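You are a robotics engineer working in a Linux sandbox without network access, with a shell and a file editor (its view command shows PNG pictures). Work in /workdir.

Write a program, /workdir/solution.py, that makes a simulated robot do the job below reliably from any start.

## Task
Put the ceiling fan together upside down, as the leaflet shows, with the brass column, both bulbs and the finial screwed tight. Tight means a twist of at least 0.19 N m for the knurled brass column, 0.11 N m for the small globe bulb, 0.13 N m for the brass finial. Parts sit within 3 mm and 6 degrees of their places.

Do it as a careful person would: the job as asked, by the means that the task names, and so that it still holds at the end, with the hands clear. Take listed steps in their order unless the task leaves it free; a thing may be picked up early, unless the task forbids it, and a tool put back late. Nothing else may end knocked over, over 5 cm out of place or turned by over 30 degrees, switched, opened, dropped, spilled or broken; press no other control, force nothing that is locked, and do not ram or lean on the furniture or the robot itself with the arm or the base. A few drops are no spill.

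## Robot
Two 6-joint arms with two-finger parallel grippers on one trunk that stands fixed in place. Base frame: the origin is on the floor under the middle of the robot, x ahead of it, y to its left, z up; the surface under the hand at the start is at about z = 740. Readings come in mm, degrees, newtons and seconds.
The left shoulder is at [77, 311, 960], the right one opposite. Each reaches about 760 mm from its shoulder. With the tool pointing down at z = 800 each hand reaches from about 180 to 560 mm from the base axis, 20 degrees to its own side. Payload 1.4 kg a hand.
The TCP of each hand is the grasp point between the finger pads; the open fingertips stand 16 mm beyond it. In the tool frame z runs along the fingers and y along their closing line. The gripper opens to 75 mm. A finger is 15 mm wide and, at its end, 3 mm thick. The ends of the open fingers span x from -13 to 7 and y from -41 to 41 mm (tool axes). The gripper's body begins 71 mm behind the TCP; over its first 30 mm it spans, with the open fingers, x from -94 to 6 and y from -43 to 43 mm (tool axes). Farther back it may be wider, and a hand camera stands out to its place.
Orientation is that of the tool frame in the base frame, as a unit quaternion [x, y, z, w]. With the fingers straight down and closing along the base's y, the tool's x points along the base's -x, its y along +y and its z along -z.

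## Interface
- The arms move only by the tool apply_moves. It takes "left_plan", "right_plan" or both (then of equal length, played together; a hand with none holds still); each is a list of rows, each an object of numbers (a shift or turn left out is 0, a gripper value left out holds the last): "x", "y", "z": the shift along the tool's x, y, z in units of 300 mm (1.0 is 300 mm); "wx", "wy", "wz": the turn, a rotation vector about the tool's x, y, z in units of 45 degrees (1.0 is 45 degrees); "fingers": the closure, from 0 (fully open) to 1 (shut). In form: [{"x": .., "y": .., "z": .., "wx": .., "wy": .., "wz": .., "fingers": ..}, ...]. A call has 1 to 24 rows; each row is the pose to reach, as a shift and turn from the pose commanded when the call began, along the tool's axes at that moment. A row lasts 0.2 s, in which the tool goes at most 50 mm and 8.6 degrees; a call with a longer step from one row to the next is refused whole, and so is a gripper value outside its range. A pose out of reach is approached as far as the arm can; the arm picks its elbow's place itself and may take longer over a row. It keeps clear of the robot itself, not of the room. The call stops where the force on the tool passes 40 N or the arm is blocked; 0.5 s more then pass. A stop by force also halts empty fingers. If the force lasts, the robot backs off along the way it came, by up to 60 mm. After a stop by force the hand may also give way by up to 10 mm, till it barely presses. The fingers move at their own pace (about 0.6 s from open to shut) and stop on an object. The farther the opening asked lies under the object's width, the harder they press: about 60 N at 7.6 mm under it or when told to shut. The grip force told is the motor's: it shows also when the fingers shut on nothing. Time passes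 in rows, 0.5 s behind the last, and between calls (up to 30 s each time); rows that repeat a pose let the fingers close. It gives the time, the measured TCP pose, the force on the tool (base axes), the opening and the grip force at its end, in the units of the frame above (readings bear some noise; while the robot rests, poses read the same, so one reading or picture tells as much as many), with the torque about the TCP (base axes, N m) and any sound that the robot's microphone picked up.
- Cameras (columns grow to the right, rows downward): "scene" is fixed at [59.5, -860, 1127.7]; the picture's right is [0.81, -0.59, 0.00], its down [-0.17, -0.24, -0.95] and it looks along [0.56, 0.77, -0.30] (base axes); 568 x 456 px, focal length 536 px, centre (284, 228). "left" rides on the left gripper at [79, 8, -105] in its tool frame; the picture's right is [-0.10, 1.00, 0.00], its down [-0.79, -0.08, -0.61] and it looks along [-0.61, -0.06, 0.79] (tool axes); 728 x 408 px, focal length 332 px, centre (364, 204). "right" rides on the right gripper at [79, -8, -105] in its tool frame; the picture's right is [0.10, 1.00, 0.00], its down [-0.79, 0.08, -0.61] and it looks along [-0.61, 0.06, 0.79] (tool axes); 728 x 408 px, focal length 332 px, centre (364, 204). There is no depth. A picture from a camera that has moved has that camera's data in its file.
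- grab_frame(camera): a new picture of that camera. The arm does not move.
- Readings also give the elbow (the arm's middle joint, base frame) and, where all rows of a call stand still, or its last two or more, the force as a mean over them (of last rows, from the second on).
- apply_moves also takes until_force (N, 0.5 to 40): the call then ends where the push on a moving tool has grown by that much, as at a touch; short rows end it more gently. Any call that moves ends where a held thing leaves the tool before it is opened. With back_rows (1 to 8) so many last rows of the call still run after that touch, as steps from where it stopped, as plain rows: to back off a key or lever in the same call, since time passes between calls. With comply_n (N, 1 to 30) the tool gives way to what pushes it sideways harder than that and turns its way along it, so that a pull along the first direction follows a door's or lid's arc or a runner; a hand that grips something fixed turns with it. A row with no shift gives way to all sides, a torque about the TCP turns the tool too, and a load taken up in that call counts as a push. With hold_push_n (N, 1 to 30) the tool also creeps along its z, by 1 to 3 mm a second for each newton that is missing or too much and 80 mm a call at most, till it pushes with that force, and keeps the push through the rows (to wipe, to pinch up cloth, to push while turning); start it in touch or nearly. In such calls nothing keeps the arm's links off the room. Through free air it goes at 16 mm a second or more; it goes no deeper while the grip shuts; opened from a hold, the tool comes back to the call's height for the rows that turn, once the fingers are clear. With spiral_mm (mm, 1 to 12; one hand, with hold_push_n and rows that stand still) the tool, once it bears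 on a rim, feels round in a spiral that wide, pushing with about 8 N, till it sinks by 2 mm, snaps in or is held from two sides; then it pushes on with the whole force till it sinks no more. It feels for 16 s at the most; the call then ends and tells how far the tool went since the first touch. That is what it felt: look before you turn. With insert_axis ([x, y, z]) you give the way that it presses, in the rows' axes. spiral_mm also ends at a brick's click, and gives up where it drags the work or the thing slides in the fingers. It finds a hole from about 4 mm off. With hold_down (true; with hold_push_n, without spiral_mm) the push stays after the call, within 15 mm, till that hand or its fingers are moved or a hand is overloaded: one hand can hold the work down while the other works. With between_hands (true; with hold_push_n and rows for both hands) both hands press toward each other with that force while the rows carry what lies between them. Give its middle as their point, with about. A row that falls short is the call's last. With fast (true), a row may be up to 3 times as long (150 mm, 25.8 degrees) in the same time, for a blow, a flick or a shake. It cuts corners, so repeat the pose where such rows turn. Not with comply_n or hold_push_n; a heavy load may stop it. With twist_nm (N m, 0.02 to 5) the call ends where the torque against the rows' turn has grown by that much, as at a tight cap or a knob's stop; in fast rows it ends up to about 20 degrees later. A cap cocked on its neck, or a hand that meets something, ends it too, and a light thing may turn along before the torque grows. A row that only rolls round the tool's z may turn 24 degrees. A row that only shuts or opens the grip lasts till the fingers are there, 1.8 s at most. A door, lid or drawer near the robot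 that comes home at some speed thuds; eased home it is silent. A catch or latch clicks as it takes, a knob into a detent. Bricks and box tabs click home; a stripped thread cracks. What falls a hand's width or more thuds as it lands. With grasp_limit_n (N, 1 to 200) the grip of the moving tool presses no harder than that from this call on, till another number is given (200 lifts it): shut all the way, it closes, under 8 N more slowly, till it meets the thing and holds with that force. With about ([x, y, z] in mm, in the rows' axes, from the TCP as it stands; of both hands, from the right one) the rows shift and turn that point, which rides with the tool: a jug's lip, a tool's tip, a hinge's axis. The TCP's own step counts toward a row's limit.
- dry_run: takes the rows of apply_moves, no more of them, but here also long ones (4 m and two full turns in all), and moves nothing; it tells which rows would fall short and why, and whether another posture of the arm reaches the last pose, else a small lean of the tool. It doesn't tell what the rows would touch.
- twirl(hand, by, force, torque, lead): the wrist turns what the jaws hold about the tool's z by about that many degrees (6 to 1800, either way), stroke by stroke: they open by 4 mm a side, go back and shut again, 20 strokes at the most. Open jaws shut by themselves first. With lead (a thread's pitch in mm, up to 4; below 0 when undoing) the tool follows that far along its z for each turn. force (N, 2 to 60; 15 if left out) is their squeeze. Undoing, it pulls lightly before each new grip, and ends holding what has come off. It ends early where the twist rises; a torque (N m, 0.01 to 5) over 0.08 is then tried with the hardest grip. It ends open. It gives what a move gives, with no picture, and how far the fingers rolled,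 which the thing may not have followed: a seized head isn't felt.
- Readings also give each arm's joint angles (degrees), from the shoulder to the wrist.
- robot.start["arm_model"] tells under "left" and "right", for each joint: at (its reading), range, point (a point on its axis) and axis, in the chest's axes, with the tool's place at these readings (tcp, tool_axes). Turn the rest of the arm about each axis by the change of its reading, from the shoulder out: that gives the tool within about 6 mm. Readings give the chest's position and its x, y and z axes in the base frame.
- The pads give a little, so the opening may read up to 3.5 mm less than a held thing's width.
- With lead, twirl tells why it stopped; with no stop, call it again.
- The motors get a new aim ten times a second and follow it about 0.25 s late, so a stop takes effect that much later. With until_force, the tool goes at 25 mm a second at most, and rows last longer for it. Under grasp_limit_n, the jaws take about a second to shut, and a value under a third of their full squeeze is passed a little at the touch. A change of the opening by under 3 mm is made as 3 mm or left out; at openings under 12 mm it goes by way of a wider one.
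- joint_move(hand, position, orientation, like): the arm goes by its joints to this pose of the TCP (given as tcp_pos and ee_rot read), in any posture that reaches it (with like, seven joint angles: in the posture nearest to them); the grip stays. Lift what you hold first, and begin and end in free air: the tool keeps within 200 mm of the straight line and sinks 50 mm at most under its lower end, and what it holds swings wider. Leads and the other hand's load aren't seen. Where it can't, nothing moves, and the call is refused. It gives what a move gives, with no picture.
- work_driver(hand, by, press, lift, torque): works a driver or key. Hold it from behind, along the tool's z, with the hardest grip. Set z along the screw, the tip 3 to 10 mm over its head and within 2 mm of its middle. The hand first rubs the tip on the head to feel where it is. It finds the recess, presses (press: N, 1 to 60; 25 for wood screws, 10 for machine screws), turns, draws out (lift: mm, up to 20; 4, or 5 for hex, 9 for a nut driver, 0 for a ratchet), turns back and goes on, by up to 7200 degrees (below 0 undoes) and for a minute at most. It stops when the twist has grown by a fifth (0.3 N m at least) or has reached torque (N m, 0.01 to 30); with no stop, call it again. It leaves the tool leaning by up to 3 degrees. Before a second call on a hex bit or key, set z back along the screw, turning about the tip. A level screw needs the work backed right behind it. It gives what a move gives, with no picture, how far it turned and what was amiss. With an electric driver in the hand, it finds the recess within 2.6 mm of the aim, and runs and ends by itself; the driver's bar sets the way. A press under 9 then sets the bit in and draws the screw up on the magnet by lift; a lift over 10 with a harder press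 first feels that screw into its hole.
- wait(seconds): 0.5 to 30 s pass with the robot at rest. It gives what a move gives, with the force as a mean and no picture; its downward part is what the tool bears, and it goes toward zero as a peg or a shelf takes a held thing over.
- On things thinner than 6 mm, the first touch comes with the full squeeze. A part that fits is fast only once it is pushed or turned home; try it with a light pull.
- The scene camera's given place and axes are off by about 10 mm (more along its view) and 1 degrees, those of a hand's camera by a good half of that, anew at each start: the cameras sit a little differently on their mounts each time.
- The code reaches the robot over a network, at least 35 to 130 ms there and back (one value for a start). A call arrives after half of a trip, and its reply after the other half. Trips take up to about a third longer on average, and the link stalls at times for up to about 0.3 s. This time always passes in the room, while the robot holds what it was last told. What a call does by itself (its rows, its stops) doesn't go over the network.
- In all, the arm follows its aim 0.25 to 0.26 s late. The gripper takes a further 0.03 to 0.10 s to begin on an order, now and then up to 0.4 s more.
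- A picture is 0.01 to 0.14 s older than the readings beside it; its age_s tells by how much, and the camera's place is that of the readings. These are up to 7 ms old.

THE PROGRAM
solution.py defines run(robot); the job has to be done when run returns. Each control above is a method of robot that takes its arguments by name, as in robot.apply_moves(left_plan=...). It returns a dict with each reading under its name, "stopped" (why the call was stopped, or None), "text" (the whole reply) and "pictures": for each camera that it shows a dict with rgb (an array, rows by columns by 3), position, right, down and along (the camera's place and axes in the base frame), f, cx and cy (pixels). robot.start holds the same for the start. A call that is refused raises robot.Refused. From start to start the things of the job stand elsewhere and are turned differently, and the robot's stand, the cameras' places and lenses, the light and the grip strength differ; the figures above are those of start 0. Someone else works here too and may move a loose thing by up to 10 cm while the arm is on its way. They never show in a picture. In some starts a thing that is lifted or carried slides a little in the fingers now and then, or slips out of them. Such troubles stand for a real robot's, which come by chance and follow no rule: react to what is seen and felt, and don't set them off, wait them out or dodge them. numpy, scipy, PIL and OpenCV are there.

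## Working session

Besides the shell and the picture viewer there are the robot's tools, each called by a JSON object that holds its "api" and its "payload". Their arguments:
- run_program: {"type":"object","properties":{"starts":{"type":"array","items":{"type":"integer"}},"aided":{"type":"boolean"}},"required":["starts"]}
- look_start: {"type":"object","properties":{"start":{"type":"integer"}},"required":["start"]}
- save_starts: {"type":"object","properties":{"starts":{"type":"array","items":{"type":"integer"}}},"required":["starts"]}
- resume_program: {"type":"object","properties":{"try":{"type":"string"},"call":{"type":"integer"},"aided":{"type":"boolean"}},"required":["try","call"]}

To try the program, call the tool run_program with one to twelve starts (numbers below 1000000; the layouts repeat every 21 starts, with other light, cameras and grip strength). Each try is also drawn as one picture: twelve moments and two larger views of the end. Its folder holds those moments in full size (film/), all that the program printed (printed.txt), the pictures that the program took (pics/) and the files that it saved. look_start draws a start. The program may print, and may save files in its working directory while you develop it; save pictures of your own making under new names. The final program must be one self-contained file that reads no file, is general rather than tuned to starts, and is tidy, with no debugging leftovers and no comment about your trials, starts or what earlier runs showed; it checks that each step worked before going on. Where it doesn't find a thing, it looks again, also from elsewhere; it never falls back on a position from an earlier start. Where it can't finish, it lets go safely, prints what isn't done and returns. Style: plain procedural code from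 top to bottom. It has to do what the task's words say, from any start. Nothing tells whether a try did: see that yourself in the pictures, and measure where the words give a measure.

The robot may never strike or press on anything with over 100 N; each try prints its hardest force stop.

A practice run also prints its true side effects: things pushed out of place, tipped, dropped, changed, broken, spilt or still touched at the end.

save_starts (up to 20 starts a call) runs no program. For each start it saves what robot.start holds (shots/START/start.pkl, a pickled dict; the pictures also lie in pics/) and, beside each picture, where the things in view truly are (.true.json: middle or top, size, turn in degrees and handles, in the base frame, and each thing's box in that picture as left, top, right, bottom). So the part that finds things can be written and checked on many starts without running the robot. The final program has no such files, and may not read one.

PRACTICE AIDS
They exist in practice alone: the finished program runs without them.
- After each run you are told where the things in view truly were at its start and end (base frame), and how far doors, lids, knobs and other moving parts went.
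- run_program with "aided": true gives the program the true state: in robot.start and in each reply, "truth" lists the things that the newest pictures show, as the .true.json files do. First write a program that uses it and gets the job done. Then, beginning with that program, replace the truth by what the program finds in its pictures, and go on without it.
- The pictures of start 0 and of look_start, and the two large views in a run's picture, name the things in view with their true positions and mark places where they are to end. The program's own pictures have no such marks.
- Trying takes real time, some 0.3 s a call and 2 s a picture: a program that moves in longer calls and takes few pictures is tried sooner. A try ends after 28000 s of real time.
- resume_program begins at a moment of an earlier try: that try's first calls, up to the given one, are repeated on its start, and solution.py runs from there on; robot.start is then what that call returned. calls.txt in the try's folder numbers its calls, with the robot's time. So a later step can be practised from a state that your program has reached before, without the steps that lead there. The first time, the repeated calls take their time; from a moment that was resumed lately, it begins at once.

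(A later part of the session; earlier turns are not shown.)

```bash
cd /workdir && cat src/a_geom.py src/b_shapes.py src/c_parts.py
```

```text
from functools import lru_cache
from types import SimpleNamespace

import cv2
import numpy as np
from scipy.linalg import block_diag
from scipy.sparse.csgraph import dijkstra
from scipy.spatial import ConvexHull
from scipy.spatial.transform import Rotation

X, Y, Z = np.eye(3)
job = SimpleNamespace()     # all that is known of the robot and the parts


class Failed(Exception):
    """A step that did not work."""


# ---------------------------------------------------------------- geometry
# Poses are 4 x 4 matrices, or stacks of them; lengths are in mm and angles in degrees.

def length(v):
    return np.linalg.norm(v, axis=-1)


def unit(v):
    v = np.asarray(v, float)
    return v / np.maximum(length(v), 1e-9)[..., None]


def shift(x, y=None, z=None):
    vector = np.asarray(x if y is None else (x, y, z), float)
    pose = np.tile(np.eye(4), vector.shape[:-1] + (1, 1))
    pose[..., :3, 3] = vector
    return pose


def turn(vector, about=None):
    """The rotation by a rotation vector, about the origin or a given point."""
    vector = np.asarray(vector, float)
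    pose = shift(0 * vector)
    matrices = Rotation.from_rotvec(np.radians(vector.reshape(-1, 3))).as_matrix()
    pose[..., :3, :3] = matrices.reshape(vector.shape + (3,))
    return pose if about is None else shift(about) @ pose @ shift(-np.asarray(about))


def spin(axis, angles, about=None):
    return turn(np.multiply.outer(angles, axis), about)


def turn_of(pose):
    return np.degrees(Rotation.from_matrix(pose[..., :3, :3]).as_rotvec())


def nudge(six, about=(0, 0, 0)):
    """A turn about a point and a shift, as one pose."""
    return shift(six[..., :3]) @ turn(six[..., 3:], about)


def six_of(pose):
    return np.concatenate([pose[..., :3, 3], turn_of(pose)], -1)


def inv(pose):
    return np.linalg.inv(pose)


def rotate(pose, vectors):
    return np.asarray(vectors, float) @ pose[..., :3, :3].swapaxes(-1, -2)


def apply(pose, points):
    turned = rotate(pose, points)
    return turned + (pose[..., :3, 3] if np.ndim(points) == 1 else pose[..., None, :3, 3])


def heading(v):
    return np.degrees(np.arctan2(v[..., 1], v[..., 0]))


def toward(angle):
    angle = np.radians(angle)
    return np.stack([np.cos(angle), np.sin(angle), 0 * angle], -1)


def wrap(angle, period=360.0):
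    return (angle + period / 2) % period - period / 2


def tool_pose(point, yaw, pitch):
    """Fingers down at pitch 0, and level toward yaw at pitch 90."""
    return shift(point) @ spin(Z, yaw) @ spin(Y, 180 - np.asarray(pitch))


# ---------------------------------------------------------------- shapes
# A shape lists what a camera can see of a part: points on its sharp edges
# (place, tangent, both faces' normals, spacing, tone), points on the outline
# of its round bodies, and convex solids that hide what lies behind them.
# The tone is -1 for a body darker than its surroundings, else 0.

def edge_points(a, b, normal_1, normal_2, step, tone):
    count = max(1, int(length(b - a) / step + 0.37))
    along = ((np.arange(count) + 0.5) / count)[:, None]
    rest = np.r_[unit(b - a), normal_1, normal_2, length(b - a) / count, tone]
    return np.hstack([a + along * (b - a), np.tile(rest, (count, 1))])


def hull_planes(points):
    planes = ConvexHull(points).equations
    return planes[np.sort(np.unique(planes.round(4) + 0.0, axis=0, return_index=True)[1])]


def prism(bottom, top, step=3.0, tone=0, solid=True, sides=True):
    """A body between two polygons, both listed anticlockwise from above."""
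    bottom, top = np.asarray(bottom, float), np.asarray(top, float)
    up = unit(np.cross(top - top.mean(0), np.roll(top, -1, 0) - top).sum(0))
    walls = unit(np.cross(np.roll(bottom, -1, 0) - bottom, top - bottom))
    edges = []
    for i, wall in enumerate(walls):
        k = (i + 1) % len(walls)
        edges.append(edge_points(top[i], top[k], wall, up, step, tone))
        edges.append(edge_points(bottom[i], bottom[k], wall, -up, step, tone))
        if sides:
            edges.append(edge_points(bottom[i], top[i], wall, walls[i - 1], step, tone))
    return dict(edges=np.vstack(edges), rounds=[], solids=[np.vstack([bottom, top])] if solid else [])


def rectangle(x0, x1, half_y, z):
    return np.array([[x0, -half_y, z], [x1, -half_y, z], [x1, half_y, z], [x0, half_y, z]], float)


def block(x0, x1, half_y, z0, z1, **options):
    return prism(rectangle(x0, x1, half_y, z0), rectangle(x0, x1, half_y, z1), **options)


def outline(corners, facing=Z, step=2.5):
    """A closed line on a face, such as the mouth of a hole."""
    pairs = zip(corners, np.roll(corners, -1, 0))
    return dict(edges=np.vstack([edge_points(a, b, facing, facing, step, 0) for a, b in pairs]), rounds=[], solids=[])


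def circle(radius, z, normal_1=(0, 1), normal_2=None, step=2.5, tone=0):
    """A round edge; its faces' normals are given as (outward, upward)."""
    count = 4 * max(3, int(1.57 * radius / step + 0.37))
    out = toward(np.arange(count) * 360 / count)
    normals = [out * n[0] + Z * n[1] for n in (normal_1, normal_1 if normal_2 is None else normal_2)]
    rest = np.tile([2 * np.pi * radius / count, tone], (count, 1))
    return dict(edges=np.hstack([out * radius + Z * z, np.cross(Z, out), *normals, rest]), rounds=[], solids=[])


def lathe(profile, sharp=(), step=2.5, tone=0, solid=True):
    """A convex round body from (radius, z) pairs, upward; sharp lists the pairs that are edges."""
    profile = np.asarray(profile, float)
    runs = np.diff(profile, axis=0)
    normals = np.vstack([[0, -1], unit(runs[:, ::-1] * [1, -1]), [0, 1]])
    rows = []
    for start, run, normal in zip(profile, runs, normals[1:]):
        count = max(1, int(length(run) / step + 0.37))
        rows += [np.r_[start + run * (k + 0.5) / count, normal, length(run) / count, tone] for k in range(count)]
    ring = toward(np.arange(0, 360, 22.5))
    corners = np.vstack([ring * max(r, 0.1) + Z * z for r, z in profile])
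    body = dict(edges=np.zeros((0, 14)), rounds=[(np.eye(4), np.array(rows))], solids=[corners] if solid else [])
    return join(body, *[circle(*profile[i], normals[i], normals[i + 1], step, tone) for i in sharp])


def cylinder(radius, z0, z1, **options):
    return lathe([(radius, z0), (radius, z1)], sharp=(0, 1), **options)


def bulk(shape):
    """The shape as an obstacle only, with no lines."""
    return dict(shape, edges=shape["edges"][:0], rounds=[])


def moved(shape, pose):
    edges = shape["edges"].copy()
    edges[:, :12] = rotate(pose, edges[:, :12].reshape(-1, 3)).reshape(-1, 12)
    edges[:, :3] += pose[:3, 3]
    return dict(edges=edges, rounds=[(pose @ at, rows) for at, rows in shape["rounds"]],
                solids=[apply(pose, corners) for corners in shape["solids"]])


def join(*shapes):
    return dict(edges=np.vstack([s["edges"] for s in shapes]), rounds=sum((s["rounds"] for s in shapes), []),
                solids=sum((s["solids"] for s in shapes), []))


def contour(shape, eye):
    """Points, tangents, outward normals, spacings and tones of the shape's lines, and which ones face the eye."""
    edges = shape["edges"]
    sight = unit(eye - edges[:, :3])
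    facing_1, facing_2 = (sight * edges[:, 6:9]).sum(1), (sight * edges[:, 9:12]).sum(1)
    rim = np.minimum(facing_1, facing_2) < 0
    rows = [np.c_[edges[:, :6], edges[:, 6:9] + edges[:, 9:12], edges[:, 12], edges[:, 13] * rim]]
    shown = [np.maximum(facing_1, facing_2) > 0.06]
    for at, profile in shape["rounds"]:
        local = apply(inv(at), eye)
        radius, z, outward, upward = profile[:, :4].T
        cosine = (radius - upward * (local[2] - z) / np.maximum(outward, 1e-3)) / max(np.hypot(*local[:2]), 1e-3)
        for side in (-1, 1):
            angle = np.arctan2(local[1], local[0]) + side * np.arccos(np.clip(cosine, -1, 1))
            out = np.c_[np.cos(angle), np.sin(angle), 0 * angle]
            points = apply(at, out * radius[:, None] + Z * z[:, None])
            normals = rotate(at, out * outward[:, None] + Z * upward[:, None])
            rows.append(np.c_[points, unit(np.cross(normals, eye - points)), normals, profile[:, 4:]])
            shown.append(np.abs(cosine) < 1)
    for centre, radius in shape.get("balls", ()):
        ray, lean = unit(eye - centre), radius / length(eye - centre)
        first = unit(np.cross(ray, [0.3, 0.5, 0.8]))
        normals = toward(np.arange(0, 360, 10)) @ [first, np.cross(ray, first), ray] * np.sqrt(1 - lean ** 2) + lean * ray
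        rows.append(np.c_[centre + radius * normals, unit(np.cross(normals, ray)), normals, np.tile([radius / 6, 0], (36, 1))])
        shown.append(np.ones(36, bool))
    return np.vstack(rows), np.concatenate(shown)


def hulls(shape):
    """The planes, middle and radius of each solid."""
    if "hulls" not in shape:
        shape["hulls"] = [(hull_planes(c), c.mean(0), length(c - c.mean(0)).max()) for c in shape["solids"]]
    return shape["hulls"]


def hidden(points, eye, shape, margin):
    """Which points lie behind the shape's solids, grown by a margin; all in the shape's frame."""
    behind = np.zeros(len(points), bool)
    rays = eye - points
    ways = unit(rays)
    for planes, middle, radius in hulls(shape):
        offset = middle - eye
        near = np.flatnonzero((offset @ offset - (ways @ offset) ** 2 < (radius + margin) ** 2) & ~behind)
        if len(near):
            depth = margin - points[near] @ planes[:, :3].T - planes[:, 3]
            rate = rays[near] @ planes[:, :3].T
            reach = depth / np.where(np.abs(rate) < 1e-9, 1e-9, rate)
            enter = np.where(rate < 0, reach, 0).max(1)
            leave = np.where(rate >= 0, reach, 1).min(1)
            behind[near] = np.maximum(enter, 0) < np.minimum(leave, 1)
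    return behind


def skin(shape, step):
    """Points spread over the faces of the shape's solids."""
    points = []
    for corners in shape["solids"]:
        for a, b, c in corners[ConvexHull(corners).simplices]:
            count = int(2 * max(length(b - a), length(c - a), length(c - b)) / step) + 1
            u, v = np.tril_indices(count + 1)
            points.append(a + np.outer(u, b - a) / count + np.outer(v, c - b) / count)
    points = np.vstack([*shape["solids"], *points])
    return points[np.unique(np.floor(points / step), axis=0, return_index=True)[1]]


# ---------------------------------------------------------------- the parts and the hands
# A round part has its origin at the middle of its lower end, as it sits in the fan.

TABLE, FELT = 740.0, 749.0
SOCKET_AT, SOCKET_TOP, COLLAR_TOP, SPINDLE_TOP, STUD_TOP = 52.0, 85.5, 100.6, 160.0, 172.0
LAMP_AT, LAMP_TOP = 47.1, 24.9
DOWEL = np.array([-190.0, 45, 0])


def motor_shape():
    socket = join(block(-13.7, 13.7, 12.7, 61.9, SOCKET_TOP, tone=-1), outline(rectangle(-9.2, 9.2, 7.8, SOCKET_TOP)))
    return join(bulk(lathe([(66.5, 0), (86.2, 20), (86.2, 43), (70.1, 61.9)])),
                circle(86.2, 29, (1, 0), step=6), circle(86.2, 36.7, (1, 0), step=6),
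                circle(70.1, 61.9, step=5), cylinder(20, 61.9, COLLAR_TOP),
                *[moved(socket, spin(Z, angle) @ shift(SOCKET_AT * X)) for angle in (45, 135, 225, 315)],
                block(-5.87, 5.87, 5.87, COLLAR_TOP, 157.6, tone=-1),
                lathe([(4.4, SPINDLE_TOP), (4.4, STUD_TOP)], sharp=(1,)))


def paddle_shape():
    """Its origin is where the peg leaves the bar, which runs along x."""
    root = 10.7 * toward(np.array([180, 210, 240, 270])) + [63.3, -23.7, 0]
    tip = 34.6 * toward(np.array([270, 292, 315, 338, 360])) + [222.5, -10, 0]
    half = np.vstack([root, tip])
    rim = np.vstack([half, half[::-1] * [1, -1, 1]])
    blade = moved(prism(rim - 3.8 * Z, rim, step=5, sides=False), shift(-0.85 * Z) @ spin(X, 11.6))
    bar = prism(rectangle(-9.6, 126.6, 8.6, 0), rectangle(-9.2, 126.2, 8.2, 12.3))
    return join(bar, block(-8, 8, 6.5, -20, 0), blade)


def pan_shape():
    lamp = join(cylinder(10.2, 3, LAMP_TOP, tone=-1), circle(7.4, LAMP_TOP))
    return join(bulk(cylinder(83.3, 0, 3)), circle(83.3, 11.2, (1, 0), (0, 1), step=5), circle(83.3, 0, (1, 0), step=5),
                block(-16, 16, 16, 3, 25.9), outline(rectangle(-6.1, 6.1, 6.1, 25.9)),
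                moved(lamp, shift(LAMP_AT * Y)), moved(lamp, shift(-LAMP_AT * Y)))


def bulb_shape():
    globe = 16 * toward(np.arange(-30, 91, 10))[:, :2] + [0, 38.6]
    body = join(lathe([(5.3, 1), (5.3, 11)], sharp=(0,)), bulk(lathe([(5.3, 11), (6.9, 18.3)])),
                lathe([(6.9, 18.3), globe[0]]), bulk(lathe(globe)))
    return dict(body, balls=[(38.6 * Z, 16)])


def board_shape():
    """The felt board, with the stands and blocks on it; its origin is at the middle of its top."""
    stand = block(-13.9, 13.9, 12.5, 0, 24.4)
    rest = join(block(-14.8, 14.8, 14.8, 0, 15.8), circle(6.6, 15.8))
    return join(block(-245, 245, 520, -9, 0, step=12, solid=False),
                *[moved(stand, shift(-200.3, y, 0)) for y in (-450, -325, 325, 450)],
                moved(rest, shift(-40, -170, 0)), moved(rest, shift(0, -235, 0)),
                moved(bulk(cylinder(4, 0, 8)), shift(DOWEL)))


SHAPES = dict(
    board=board_shape(), motor=motor_shape(), paddle=paddle_shape(), pan=pan_shape(), bulb=bulb_shape(),
    cover=join(lathe([(67.9, 0), (67.9, 2.8), (28.4, 10.8)], step=4), circle(67.9, 2.8, step=5),
               cylinder(27, 10.8, 33.8), circle(9.5, 33.8)),
    column=join(lathe([(12.05, 0), (12.05, 54.3), (10.5, 56)], sharp=(0, 2)), lathe([(2.74, 56), (2.74, 99.5), (1.5, 100.9)])),
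    shade=join(lathe([(77.8, 0), (77.9, 25), (77.3, 45), (70.8, 63), (57.2, 78), (31.1, 87), (18.8, 89.9)],
                     sharp=(0,), step=5), cylinder(18.85, 89.9, 104.1), circle(3.15, 104.1)),
    washer=join(cylinder(17, 0, 8.8, tone=-1), circle(4.1, 8.8)),
    finial=join(lathe([(12, 0), (12, 14), (8.5, 19.7), (3.9, 22.3)], sharp=(0,), step=2), circle(4.15, 0, (0, -1)),
                lathe([(3.9, 22.6), (4.6, 25.9), (0.5, 29.6)], step=2)))
MIDDLES = dict(board=0 * Z, motor=85 * Z, paddle=80 * X, pan=15 * Z, bulb=36 * Z, cover=20 * Z, column=35 * Z,
               shade=85 * Z, washer=4.4 * Z, finial=9 * Z)
WEIGHTS = dict(paddle=0.9, cover=1.4, pan=1.6, column=0.9, bulb=0.2, shade=1.4, washer=0.1, finial=0.4)


def kind_of(name):
    return name.split()[0]


def mirror(hand):
    return np.array([1, 1 if hand == "left" else -1, 1])


def nominal_mount(hand):
    """The pose of the hand's camera in the tool's frame."""
    side = mirror(hand)[1]
    mount = shift(79, 8 * side, -105)
    axes = np.c_[[-0.1 * side, 1, 0], [-0.79, -0.08 * side, -0.61], [-0.61, -0.06 * side, 0.79]]
    mount[:3, :3] = Rotation.from_matrix(axes).as_matrix()
    return mount


def finger_outline(hand, opening):
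    """The lines of the open fingers as the hand's own camera sees them, each with the finger on one side."""
    runs = [(1, [(4.8, 2, 15.9), (4.8, 6.9, -11.1), (5, 21.8, -47.1), (3.4, 23.8, -51), (2.7, 24.2, -65)]),
            (1, [(-46.1, 1, -28.1), (-8.4, -1, 13.7), (5, -0.4, 16.9)]),
            (1, [(5.7, -31.6, -63.3), (5.5, -9.5, -63.2)]),
            (-1, [(-62, -25.8, -61.4), (5.4, -25.5, -61.4), (5.6, -25.4, -53.5), (5.3, -8, -11.2), (5, -3.5, 15.4),
                  (4.3, -1.2, 17.5), (-8.2, -0.6, 14.8), (-56, -3.3, -39.2)]),
            (0, [(-1.7, -17.9, -69.8), (-1.7, 1.9, -69.8)])]
    edges = []
    for side, corners in runs:
        corners = (np.array(corners) + Y * side * opening / 2) * mirror(hand)
        for a, b in zip(corners, corners[1:]):
            sight = unit(nominal_mount(hand)[:3, 3] - a)
            out = unit(np.cross(sight, b - a)) * mirror(hand)[1]
            edges.append(edge_points(a, b, unit(out + sight), unit(out - sight), 2.5, -1))
    return dict(edges=np.vstack(edges), rounds=[], solids=[])


@lru_cache(maxsize=None)
def gripper_shape(opening):
    """The fingers and the gripper's body, in the tool's frame."""
    sections = np.array([[(x, y, z) for x in (back, 5.5) for y in (0, thick)] for z, back, thick in
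                         [(16, -9, 2.5), (-11, -31, 7), (-35, -53, 17), (-50, -80, 24), (-62, -94, 25.5)]])
    pieces = [np.vstack(pair) + Y * opening / 2 for pair in (sections[:2], sections[1:4], sections[3:])]
    body = block(-94, 6, 45, -101, -62)
    return dict(bulk(body), solids=pieces + [piece * [1, -1, 1] for piece in pieces] + body["solids"])


def wrist_shape(hand):
    """The gripper's motor and the camera on its rod, in the tool's frame."""
    return bulk(join(moved(cylinder(32, -200, -101), shift(-44 * X)), block(-15, 85, 10, -140, -115),
                     moved(block(-12, 12, 12, -24, -1.5), nominal_mount(hand))))


WRISTS = {hand: wrist_shape(hand) for hand in ("left", "right")}
ARM_SHAPES = {1: bulk(block(-35, 35, 45, 0, 300)), 3: bulk(block(-80, 35, 38, -30, 105)),
              2: bulk(prism(rectangle(-95, 35, 45, -35), rectangle(-95, -25, 42, 280)))}
```

```bash
cd /workdir && cat src/d_edges.py src/e_kin.py src/f_track.py
```

```text
# ---------------------------------------------------------------- fitting shapes to pictures
# Poses here are in the camera's frame. Blinds are the (shape, pose, margin) of what may hide a shape.

BEVEL = 0.9     # how far a seen edge may lie outside or inside the true one


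def prepare(picture):
    """Adds what the edge search needs to a camera's picture."""
    smooth = cv2.GaussianBlur(picture["rgb"].astype(np.float32), (0, 0), 0.7)
    channels = cv2.transform(smooth, np.array([[1 / 3, 1 / 3, 1 / 3], [1, -1, 0], [0, 1, -1]]))
    slopes = [cv2.Sobel(channels, cv2.CV_32F, *d, scale=0.125) for d in ((1, 0), (0, 1))]
    return dict(rgb=smooth, floor=1.5 + 0.025 * channels[..., 0], slopes=slopes, f=picture["f"],
                centre=np.array([picture["cx"], picture["cy"]]) - 0.5)


def project(picture, points):
    return points[..., :2] / np.maximum(points[..., 2:], 1.0) * picture["f"] + picture["centre"]


def inside(picture, pixels, border=3):
    height, width = picture["floor"].shape
    return ((pixels > border) & (pixels < [width - 1 - border, height - 1 - border])).all(-1)


def sample(image, pixels):
    pixels = pixels.astype(np.float32)
    return cv2.remap(image, pixels[..., 0], pixels[..., 1], cv2.INTER_LINEAR, borderMode=cv2.BORDER_REPLICATE)


def visible_lines(picture, shape, pose, blinds):
    """The points on the shape's lines that the picture can show; their tangents keep the shape on one side."""
    rows, shown = contour(shape, inv(pose)[:3, 3])
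    points = apply(pose, rows[:, :3])
    keep = np.flatnonzero(shown & (points[:, 2] > 25) & inside(picture, project(picture, points)))
    for other, other_pose, margin in [(shape, pose, -0.4), *blinds]:
        back = inv(other_pose)
        keep = keep[~hidden(apply(back, points[keep]), back[:3, 3], other, margin)]
    rows = rows[keep]
    side = (np.cross(rows[:, 3:6], rows[:, :3] - inv(pose)[:3, 3]) * rows[:, 6:9]).sum(1)
    lines = dict(points=rows[:, :3], tangents=rows[:, 3:6] * np.where(side < 0, -1, 1)[:, None],
                 normals=unit(rows[:, 6:9]), tones=rows[:, 10])
    return dict(lines, weights=np.minimum(1, length(trace(picture, lines, pose)[1]) * rows[:, 9] / 4))


def trace(picture, lines, pose):
    """The pixels of the lines' points, and their outward normals, as long as a millimetre of line."""
    points = apply(pose, lines["points"])
    pixels = project(picture, points)
    along = project(picture, points + rotate(pose, lines["tangents"])) - pixels
    return pixels, along[..., ::-1] * [1, -1]


def edge_candidates(picture, pixels, normals, tones, reach):
    """Offsets along each normal at which the contrast peaks, and how much each is like such an edge."""
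    steps = np.arange(-reach - 1, reach + 1.1, 1.0)
    pixels = pixels[:, None] + steps[:, None] * normals[:, None]
    slope_x, slope_y = (sample(slope, pixels) for slope in picture["slopes"])
    across = slope_x * normals[:, None, :1] + slope_y * normals[:, None, 1:]
    contrast = length(across)
    aligned = contrast ** 2 / ((slope_x ** 2 + slope_y ** 2).sum(2) + 0.3)
    likeness = contrast ** 2 / (contrast ** 2 + sample(picture["floor"], pixels) ** 2) * aligned ** 4
    likeness *= np.where(across[..., 0] * tones[:, None] > 0, 0.15, 1.0)
    before, here, after = contrast[:, :-2], contrast[:, 1:-1], contrast[:, 2:]
    peak = (here > before) & (here >= after)
    offsets = steps[1:-1] + peak * 0.5 * (before - after) / np.minimum(before - 2 * here + after, -1e-6)
    return offsets, peak * likeness[:, 1:-1] * np.sqrt(here / (here.max(1, keepdims=True) + 1e-6))


def edge_distances(picture):
    """For 24 directions, each pixel's distance to an edge that gets lighter that way; then to one of either sense."""
    if "distances" not in picture:
        slopes = [(slope * (100 / picture["floor"][..., None])).astype(np.int16) for slope in picture["slopes"]]
        rows, columns = np.nonzero(cv2.Canny(*slopes, 60, 110, L2gradient=True))
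        slope = np.stack([s[rows, columns] for s in picture["slopes"]], -1)
        strongest = slope[np.arange(len(rows)), length(slope).argmax(1)]
        direction = heading(strongest) + 180 * ((strongest * slope[:, 0]).sum(1) < 0)
        maps = []
        for angle in range(0, 360, 15):
            blank, these = np.ones(picture["floor"].shape, np.uint8), np.abs(wrap(direction - angle)) < 16
            blank[rows[these], columns[these]] = 0
            maps.append(cv2.convertScaleAbs(cv2.distanceTransform(blank, cv2.DIST_L2, 3).clip(0, 60), alpha=4))
        picture["distances"] = np.stack(maps + [np.minimum(maps[k], maps[k - 12]) for k in range(24)])
    return picture["distances"]


def overlap(picture, lines, poses, slack):
    """The share of the lines that lies within about slack pixels of a like edge, for each of the poses."""
    pixels, normals = trace(picture, lines, poses)
    seen = inside(picture, pixels)
    layer = np.round(heading(normals) / 15).astype(int) % 24 + 24 * (lines["tones"] == 0)
    columns, rows = np.moveaxis(np.round(pixels).astype(int) * seen[..., None], -1, 0)
    closeness = np.exp(-0.5 * (np.arange(256) / 4 / slack) ** 2)[edge_distances(picture)[layer, rows, columns]]
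    return np.where(seen, closeness, 0.25) @ lines["weights"] / lines["weights"].sum()


def pixel_rates(picture, lines, pose, middle):
    """How far each line point moves along its normal as the shape is nudged about its middle, and as it swells."""
    pixels, normals = trace(picture, lines, pose)
    probes = [*apply(nudge(0.01 * np.eye(6), middle) @ pose, lines["points"]),
              apply(pose, lines["points"] + 0.01 * lines["normals"])]
    return pixels, unit(normals), 100 * ((project(picture, np.array(probes)) - pixels) * unit(normals)).sum(-1).T


def search(picture, lines, pose, middle, prior, blur):
    """The likeliest nudges of the shape, by drawing from the prior and closing in on the best draws."""
    some = {key: values[::1 + len(values) // 90] for key, values in lines.items()}
    root, dice = np.linalg.cholesky(prior), np.random.default_rng(0)
    parents, scale = np.zeros((1, 6)), 1.3
    while True:
        draws = parents[np.arange(900) % len(parents)] + dice.normal(size=(900, 6)) * scale
        draws[:len(parents)] = parents
        slack = max(1.3, 0.3 * blur * scale)
        scores = 40 * overlap(picture, some, nudge(draws @ root.T, middle) @ pose, slack) - (draws ** 2).sum(1) / 2
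        order = np.argsort(-scores)
        if blur * scale < 2:
            return draws[order[:8]].mean(0) @ root.T
        parents, scale = draws[order[:int(6 + 40 * scale)]], scale * 0.45


def align(picture, shape, pose, middle, prior, blinds):
    """Nudges a shape onto the picture's edges, given the covariance of that nudge.

    Bevels and glints make a part look a little thicker or thinner, so the shape may also swell.
    Returns the nudge, its new covariance, the amount of line in view and the share of it that matches.
    """
    six, swell, firmness = np.zeros(6), 0.0, np.linalg.inv(block_diag(prior, BEVEL ** 2))
    lines = visible_lines(picture, shape, pose, blinds)
    if lines["weights"].sum() < 4:
        return six, prior, 0.0, 0.0
    rates = pixel_rates(picture, lines, pose, middle)[2][:, :6]
    blur = np.sqrt(np.average(((rates @ prior) * rates).sum(1), weights=lines["weights"]))
    if blur > 1.5:
        six = search(picture, lines, pose, middle, prior, blur)
    for stage, width in enumerate((2.0, 1.3, 0.9, 0.7)):
        now = nudge(six, middle) @ pose
        if stage in (0, 2):
            lines = visible_lines(picture, shape, now, blinds)
        if lines["weights"].sum() < 4:
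            return 0 * six, prior, 0.0, 0.0
        pixels, normals, rates = pixel_rates(picture, lines, now, middle + six[:3])
        pixels = pixels + normals * rates[:, 6:] * swell
        offsets, likeness = edge_candidates(picture, pixels, normals, lines["tones"], int(2.5 * width + 1.5))
        step = np.zeros(7)
        for _ in range(5):
            share = likeness * np.exp(-0.5 * ((offsets - (rates @ step)[:, None]) / width) ** 2)
            total = share.sum(1)
            aims = (share * offsets).sum(1) / (total + 1e-9)
            trust = lines["weights"] * total / (total + 0.2) / (0.5 + width ** 2)
            normal = firmness + rates.T @ (rates * trust[:, None])
            step = np.linalg.solve(normal, rates.T @ (aims * trust) - firmness @ np.r_[six, swell])
        six, swell = np.r_[six[:3] + step[:3], turn_of(turn(step[3:6]) @ turn(six[3:]))], swell + step[6]
    return six, np.linalg.inv(normal)[:6, :6], lines["weights"].sum(), np.average(total.clip(0, 1), weights=lines["weights"])


# ---------------------------------------------------------------- the arms' joints
# Both arms are alike. Each link has an offset and an axis; the fifth angle counts from straight ahead.

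HANDS = ("left", "right")
SHOULDERS = dict(left=np.array([60.0, 300, 960]), right=np.array([60.0, -300, 960]))
LINKS = [(0 * X, Z), (20 * X, Y), (264 * Z, Y), (245 * Z - 60 * X, Y), (74.2 * Z, X), (0 * X, Z)]
TOOL = np.array([44, 0, 166.1])
LOWEST, HIGHEST = np.array([-120, -88, 22, -88, -88, -118]), np.array([120, 118, 175, 88, 88, 118])


def link_poses(hand, angles):
    """The poses of the six links and the tool."""
    poses = [shift(SHOULDERS[hand])]
    for k, (offset, axis) in enumerate(LINKS):
        poses.append(poses[-1] @ shift(offset) @ spin(axis, angles[..., k]))
    return np.stack(poses[1:] + [poses[-1] @ shift(TOOL)], -3)


def joint_angles(hand, tool):
    """The angles that give this pose of the tool; out of reach, the elbow comes out straight."""
    wrist = apply(tool, -TOOL) - SHOULDERS[hand]
    swing = heading(wrist)
    axes = spin(Z, -swing) @ tool
    lean = np.arctan2(axes[..., 0, 2], axes[..., 2, 2])
    out = length(wrist[..., :2]) - 20 - 74.2 * np.sin(lean)
    up = wrist[..., 2] - 74.2 * np.cos(lean)
    upper, fore = 264, np.hypot(60, 245)
    elbow = np.arccos(np.clip((out ** 2 + up ** 2 - upper ** 2 - fore ** 2) / (2 * upper * fore), -1, 1))
    shoulder = np.arctan2(out, up) - np.arctan2(fore * np.sin(elbow), upper + fore * np.cos(elbow))
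    elbow = elbow + np.arctan2(60, 245)
    angles = [np.radians(swing), shoulder, elbow, lean - shoulder - elbow,
              -np.arcsin(np.clip(axes[..., 1, 2], -1, 1)), np.arctan2(axes[..., 1, 0], axes[..., 1, 1])]
    return wrap(np.degrees(np.stack(angles, -1)))


def joint_axes(poses):
    return np.stack([rotate(poses[..., k, :, :], axis) for k, (_, axis) in enumerate(LINKS)], -2)


def joint_torques(poses, point, force, moment=0 * Z):
    """What a force (N) at a point and a moment (N m) come to at each joint."""
    levers = (np.asarray(point)[..., None, :] - poses[..., :6, :3, 3]) / 1000
    return (joint_axes(poses) * (np.cross(levers, force) + moment)).sum(-1)


# ---------------------------------------------------------------- keeping track
# One Kalman filter holds the errors of both arms, of the cameras' mounts and of every part's pose.
# Each frame rides on a parent: the world, a hand or another part. Its error is a nudge about its
# middle along the parent's axes. An arm's errors are, per joint, an offset, a flex under load
# and a play that changes as it moves, and then a shift and a tilt of its shoulder.

ARM_MEAN = np.r_[np.zeros(6), [0, 0.02, 0.04, 0.5, 1.2, 0.3], np.zeros(11)]
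PLAY = np.array([0.06, 0.06, 0.08, 0.15, 0.15, 0.15])
ARM_SPREAD = np.r_[[0.5, 0.6, 0.6, 3, 1.5, 2], [0.01, 0.04, 0.08, 0.3, 0.7, 0.5], PLAY, [8, 6, 6, 0.2, 0.4]]


def reserve(name, spread):
    """Gives a name its share of the filter, with errors that are independent of all others."""
    if name not in job.slots:
        job.slots[name] = slice(len(job.cov), len(job.cov) + len(spread))
        job.cov = np.pad(job.cov, (0, len(spread)))
    slot = job.slots[name]
    job.cov[slot] = job.cov[:, slot] = 0
    job.cov[slot, slot] = np.diag(np.square(spread))


def attach(name, parent, pose, spread):
    """Says where a frame is on its parent, and how far off that may be."""
    job.frames[name] = (parent, pose)
    reserve(name, spread)


def loosen(name, spread):
    """Allows for a frame having moved by about so much."""
    slot = job.slots[name]
    job.cov[slot, slot] += np.diag(np.square(spread))


def middle_of(name):
    return MIDDLES.get(kind_of(name), 0 * Z)


def parts():
    return [name for name in job.frames if kind_of(name) in SHAPES]


def riders(parent):
    return [name for name in parts() if job.frames[name][0] == parent]


def load_torques(hand, poses):
    """The joint torques from the weight of what the hand holds."""
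    torques = 0 * poses[..., :6, 0, 0]
    for name in riders(hand):
        point = apply(poses[..., 6, :, :] @ job.frames[name][1], middle_of(name))
        torques = torques + joint_torques(poses, point, -WEIGHTS[kind_of(name)] * Z)
    return torques


def weight_torques(hand, angles):
    """The joint torques from the weight of the arm and its load."""
    poses = link_poses(hand, angles)
    return (load_torques(hand, poses) + joint_torques(poses, apply(poses[..., 6, :, :], [-35, 0, -120]), -9 * Z)
            + joint_torques(poses, poses[..., 3, :3, 3], -12 * Z) * [1, 1, 1, 0, 0, 0])


def angle_errors(hand, angles):
    offsets, flex, play = job.errors[hand][:18].reshape(3, 6)
    return offsets + flex * weight_torques(hand, angles) + play


def base_error(hand):
    return nudge(np.r_[job.errors[hand][18:], 0], SHOULDERS[hand])


def true_links(hand, angles):
    """Where the links truly are when the joints read these angles."""
    return base_error(hand) @ link_poses(hand, angles + angle_errors(hand, angles))


def angles_for(hand, tool):
    """What the joints have to read for the tool to be truly at this pose."""
    angles = joint_angles(hand, inv(base_error(hand)) @ tool)
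    return angles - angle_errors(hand, angles - job.errors[hand][:6])


def twist_map(pose):
    """Turns a small nudge along a pose's axes and about its origin into one in the base frame."""
    axes = pose[:3, :3]
    return np.block([[axes, np.radians(np.cross(pose[:3, 3], axes.T)).T], [0 * axes, axes]])


def pose_of_frame(name):
    if name in HANDS:
        return true_links(name, job.angles[name])[6]
    if name == "world":
        return np.eye(4)
    if name not in job.frames:
        raise Failed("the %s is not where it was" % name)
    return pose_of_frame(job.frames[name][0]) @ job.frames[name][1]


def rates_of(name):
    """How a frame moves with each error in the filter."""
    if name == "world":
        return np.zeros((6, len(job.cov)))
    if name in HANDS:
        poses, rates = true_links(name, job.angles[name]), rates_of("world")
        twists = np.c_[np.radians(np.cross(poses[:6, :3, 3], joint_axes(poses))), joint_axes(poses)].T
        flexes, base = twists * weight_torques(name, job.angles[name]), twist_map(shift(SHOULDERS[name]))
        rates[:, job.slots[name]] = np.c_[twists, flexes, twists, base[:, :5]]
        return rates
    parent, pose = job.frames[name]
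    rates = rates_of(parent)
    rates[:, job.slots[name]] = twist_map(pose_of_frame(parent) @ shift(apply(pose, middle_of(name))))
    return rates


def correct(errors):
    for hand in HANDS:
        job.errors[hand] = job.errors[hand] + errors[job.slots[hand]]
    for name, (parent, pose) in job.frames.items():
        job.frames[name] = (parent, nudge(errors[job.slots[name]], apply(pose, middle_of(name))) @ pose)


def take_readings(reply):
    """Notes a reply's readings. The finely read TCP sharpens the rounded angles."""
    job.reply = reply
    for hand in HANDS:
        read = np.delete(reply[hand + "_joint angles"], 2) - [0, 0, 0, 0, 90, 0]
        angles = read * ([-1, 1, 1, 1, -1, -1] if hand == "left" else 1)
        poses = link_poses(hand, angles)
        rates = np.radians(np.cross(joint_axes(poses), poses[6, :3, 3] - poses[:6, :3, 3]))
        angles += rates @ np.linalg.solve(rates.T @ rates + np.eye(3), reply[hand + "_tcp_pos"] - poses[6, :3, 3])
        kept = np.exp(-max(0, np.abs(angles - job.angles.get(hand, angles)).max() - 0.2) / 12)
        play = job.slots[hand].start + np.arange(12, 18)
        job.errors[hand][12:18] *= kept
        job.cov[play] *= kept
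        job.cov[:, play] *= kept
        job.cov[play, play] += (1 - kept ** 2) * PLAY ** 2
        job.angles[hand] = angles


def opening_of(hand):
    return int(round(job.reply[hand + "_opening"]))


def bodies_of(hand, opening=None):
    """The shapes that move with an arm, each with the number of its link and its pose on that link."""
    gripper = gripper_shape(opening_of(hand) if opening is None else int(opening))
    return ([(shape, link, np.eye(4)) for link, shape in [*ARM_SHAPES.items(), (6, WRISTS[hand]), (6, gripper)]]
            + [(SHAPES[kind_of(name)], 6, job.frames[name][1]) for name in riders(hand)])


def arm_shapes(hand):
    links = true_links(hand, job.angles[hand])
    return [(shape, links[link] @ pose) for shape, link, pose in bodies_of(hand)[:5]]


def blinds_for(camera, name):
    """What may hide a part from a camera, in the base frame."""
    blinds = [(SHAPES[kind_of(other)], pose_of_frame(other), -0.4) for other in parts() if other != name]
    for hand in HANDS:
        blinds += [(*arm_shapes(hand)[4], 1.0)] if hand == camera else [(*body, 2.0) for body in arm_shapes(hand)]
    return blinds


def view_of(camera, name):
    """A part's shape, its pose and its blinds, in the camera's frame. A hand's name means its fingers."""
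    back = inv(pose_of_frame(camera + " camera"))
    if name in HANDS:
        return finger_outline(name, opening_of(name)), back @ pose_of_frame(name), []
    blinds = [(shape, back @ pose, margin) for shape, pose, margin in blinds_for(camera, name)]
    return SHAPES[kind_of(name)], back @ pose_of_frame(name), blinds


def fit(picture, camera, name):
    """Fits a part to the picture within what is known of its place, and learns nothing yet."""
    shape, pose, blinds = view_of(camera, name)
    middle = apply(pose, middle_of(name))
    rates = inv(twist_map(pose_of_frame(camera + " camera") @ shift(middle)))
    rates = rates @ (rates_of(name) - rates_of(camera + " camera"))
    ray, far = unit(middle), length(middle)
    prior = rates @ job.cov @ rates.T + np.diag([(0.0006 * far) ** 2] * 3 + [0.25 ** 2] * 3)
    prior[:3, :3] += np.outer(ray, ray) * (0.005 * far) ** 2
    six, posterior, amount, share = align(picture, shape, pose, middle, prior, blinds)
    return SimpleNamespace(six=six, gain=job.cov @ rates.T @ inv(prior), narrowed=prior - posterior, amount=amount,
                           share=share, evidence=amount * (share - 0.3) - six @ inv(prior) @ six / 8)


def sight(picture, camera, name, enough=0.4):
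    """Looks for a part about where it should be, and learns from it if it is there."""
    for attempt in range(2):
        seen = fit(picture, camera, name)
        if seen.share < enough:
            break
        correct(seen.gain @ seen.six)
        if attempt or max(length(seen.six[:3]) / 8, length(seen.six[3:]) / 4) < 1:
            job.cov = job.cov - seen.gain @ seen.narrowed @ seen.gain.T
            job.cov = (job.cov + job.cov.T) / 2
            break
    return seen


def try_places(picture, camera, name, places, favour=0.0):
    """Attaches a part at that (parent, pose, spread) which fits the picture best, and returns the fit.

    The first place is favoured by a share of its lines.
    """
    fits = []
    for place in places:
        attach(name, *place)
        fits.append(fit(picture, camera, name))
    best = int(np.argmax([seen.evidence + favour * seen.amount * (seen is fits[0]) for seen in fits]))
    attach(name, *places[best])
    return fits[best]


def begin_tracking(start):
    job.slots, job.frames, job.angles, job.cov = {}, {}, {}, np.zeros((0, 0))
    job.errors = {hand: ARM_MEAN.copy() for hand in HANDS}
    for hand in HANDS:
        reserve(hand, ARM_SPREAD)
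        attach(hand + " camera", hand, nominal_mount(hand), [5, 4, 6, 0.45, 0.45, 0.45])
    attach("board", "world", shift(560, -25, FELT), [45, 45, 0.01, 0.001, 0.001, 2])
    take_readings(start)
    for hand in HANDS:
        sight(prepare(start["pictures"][hand]), hand, hand)
```

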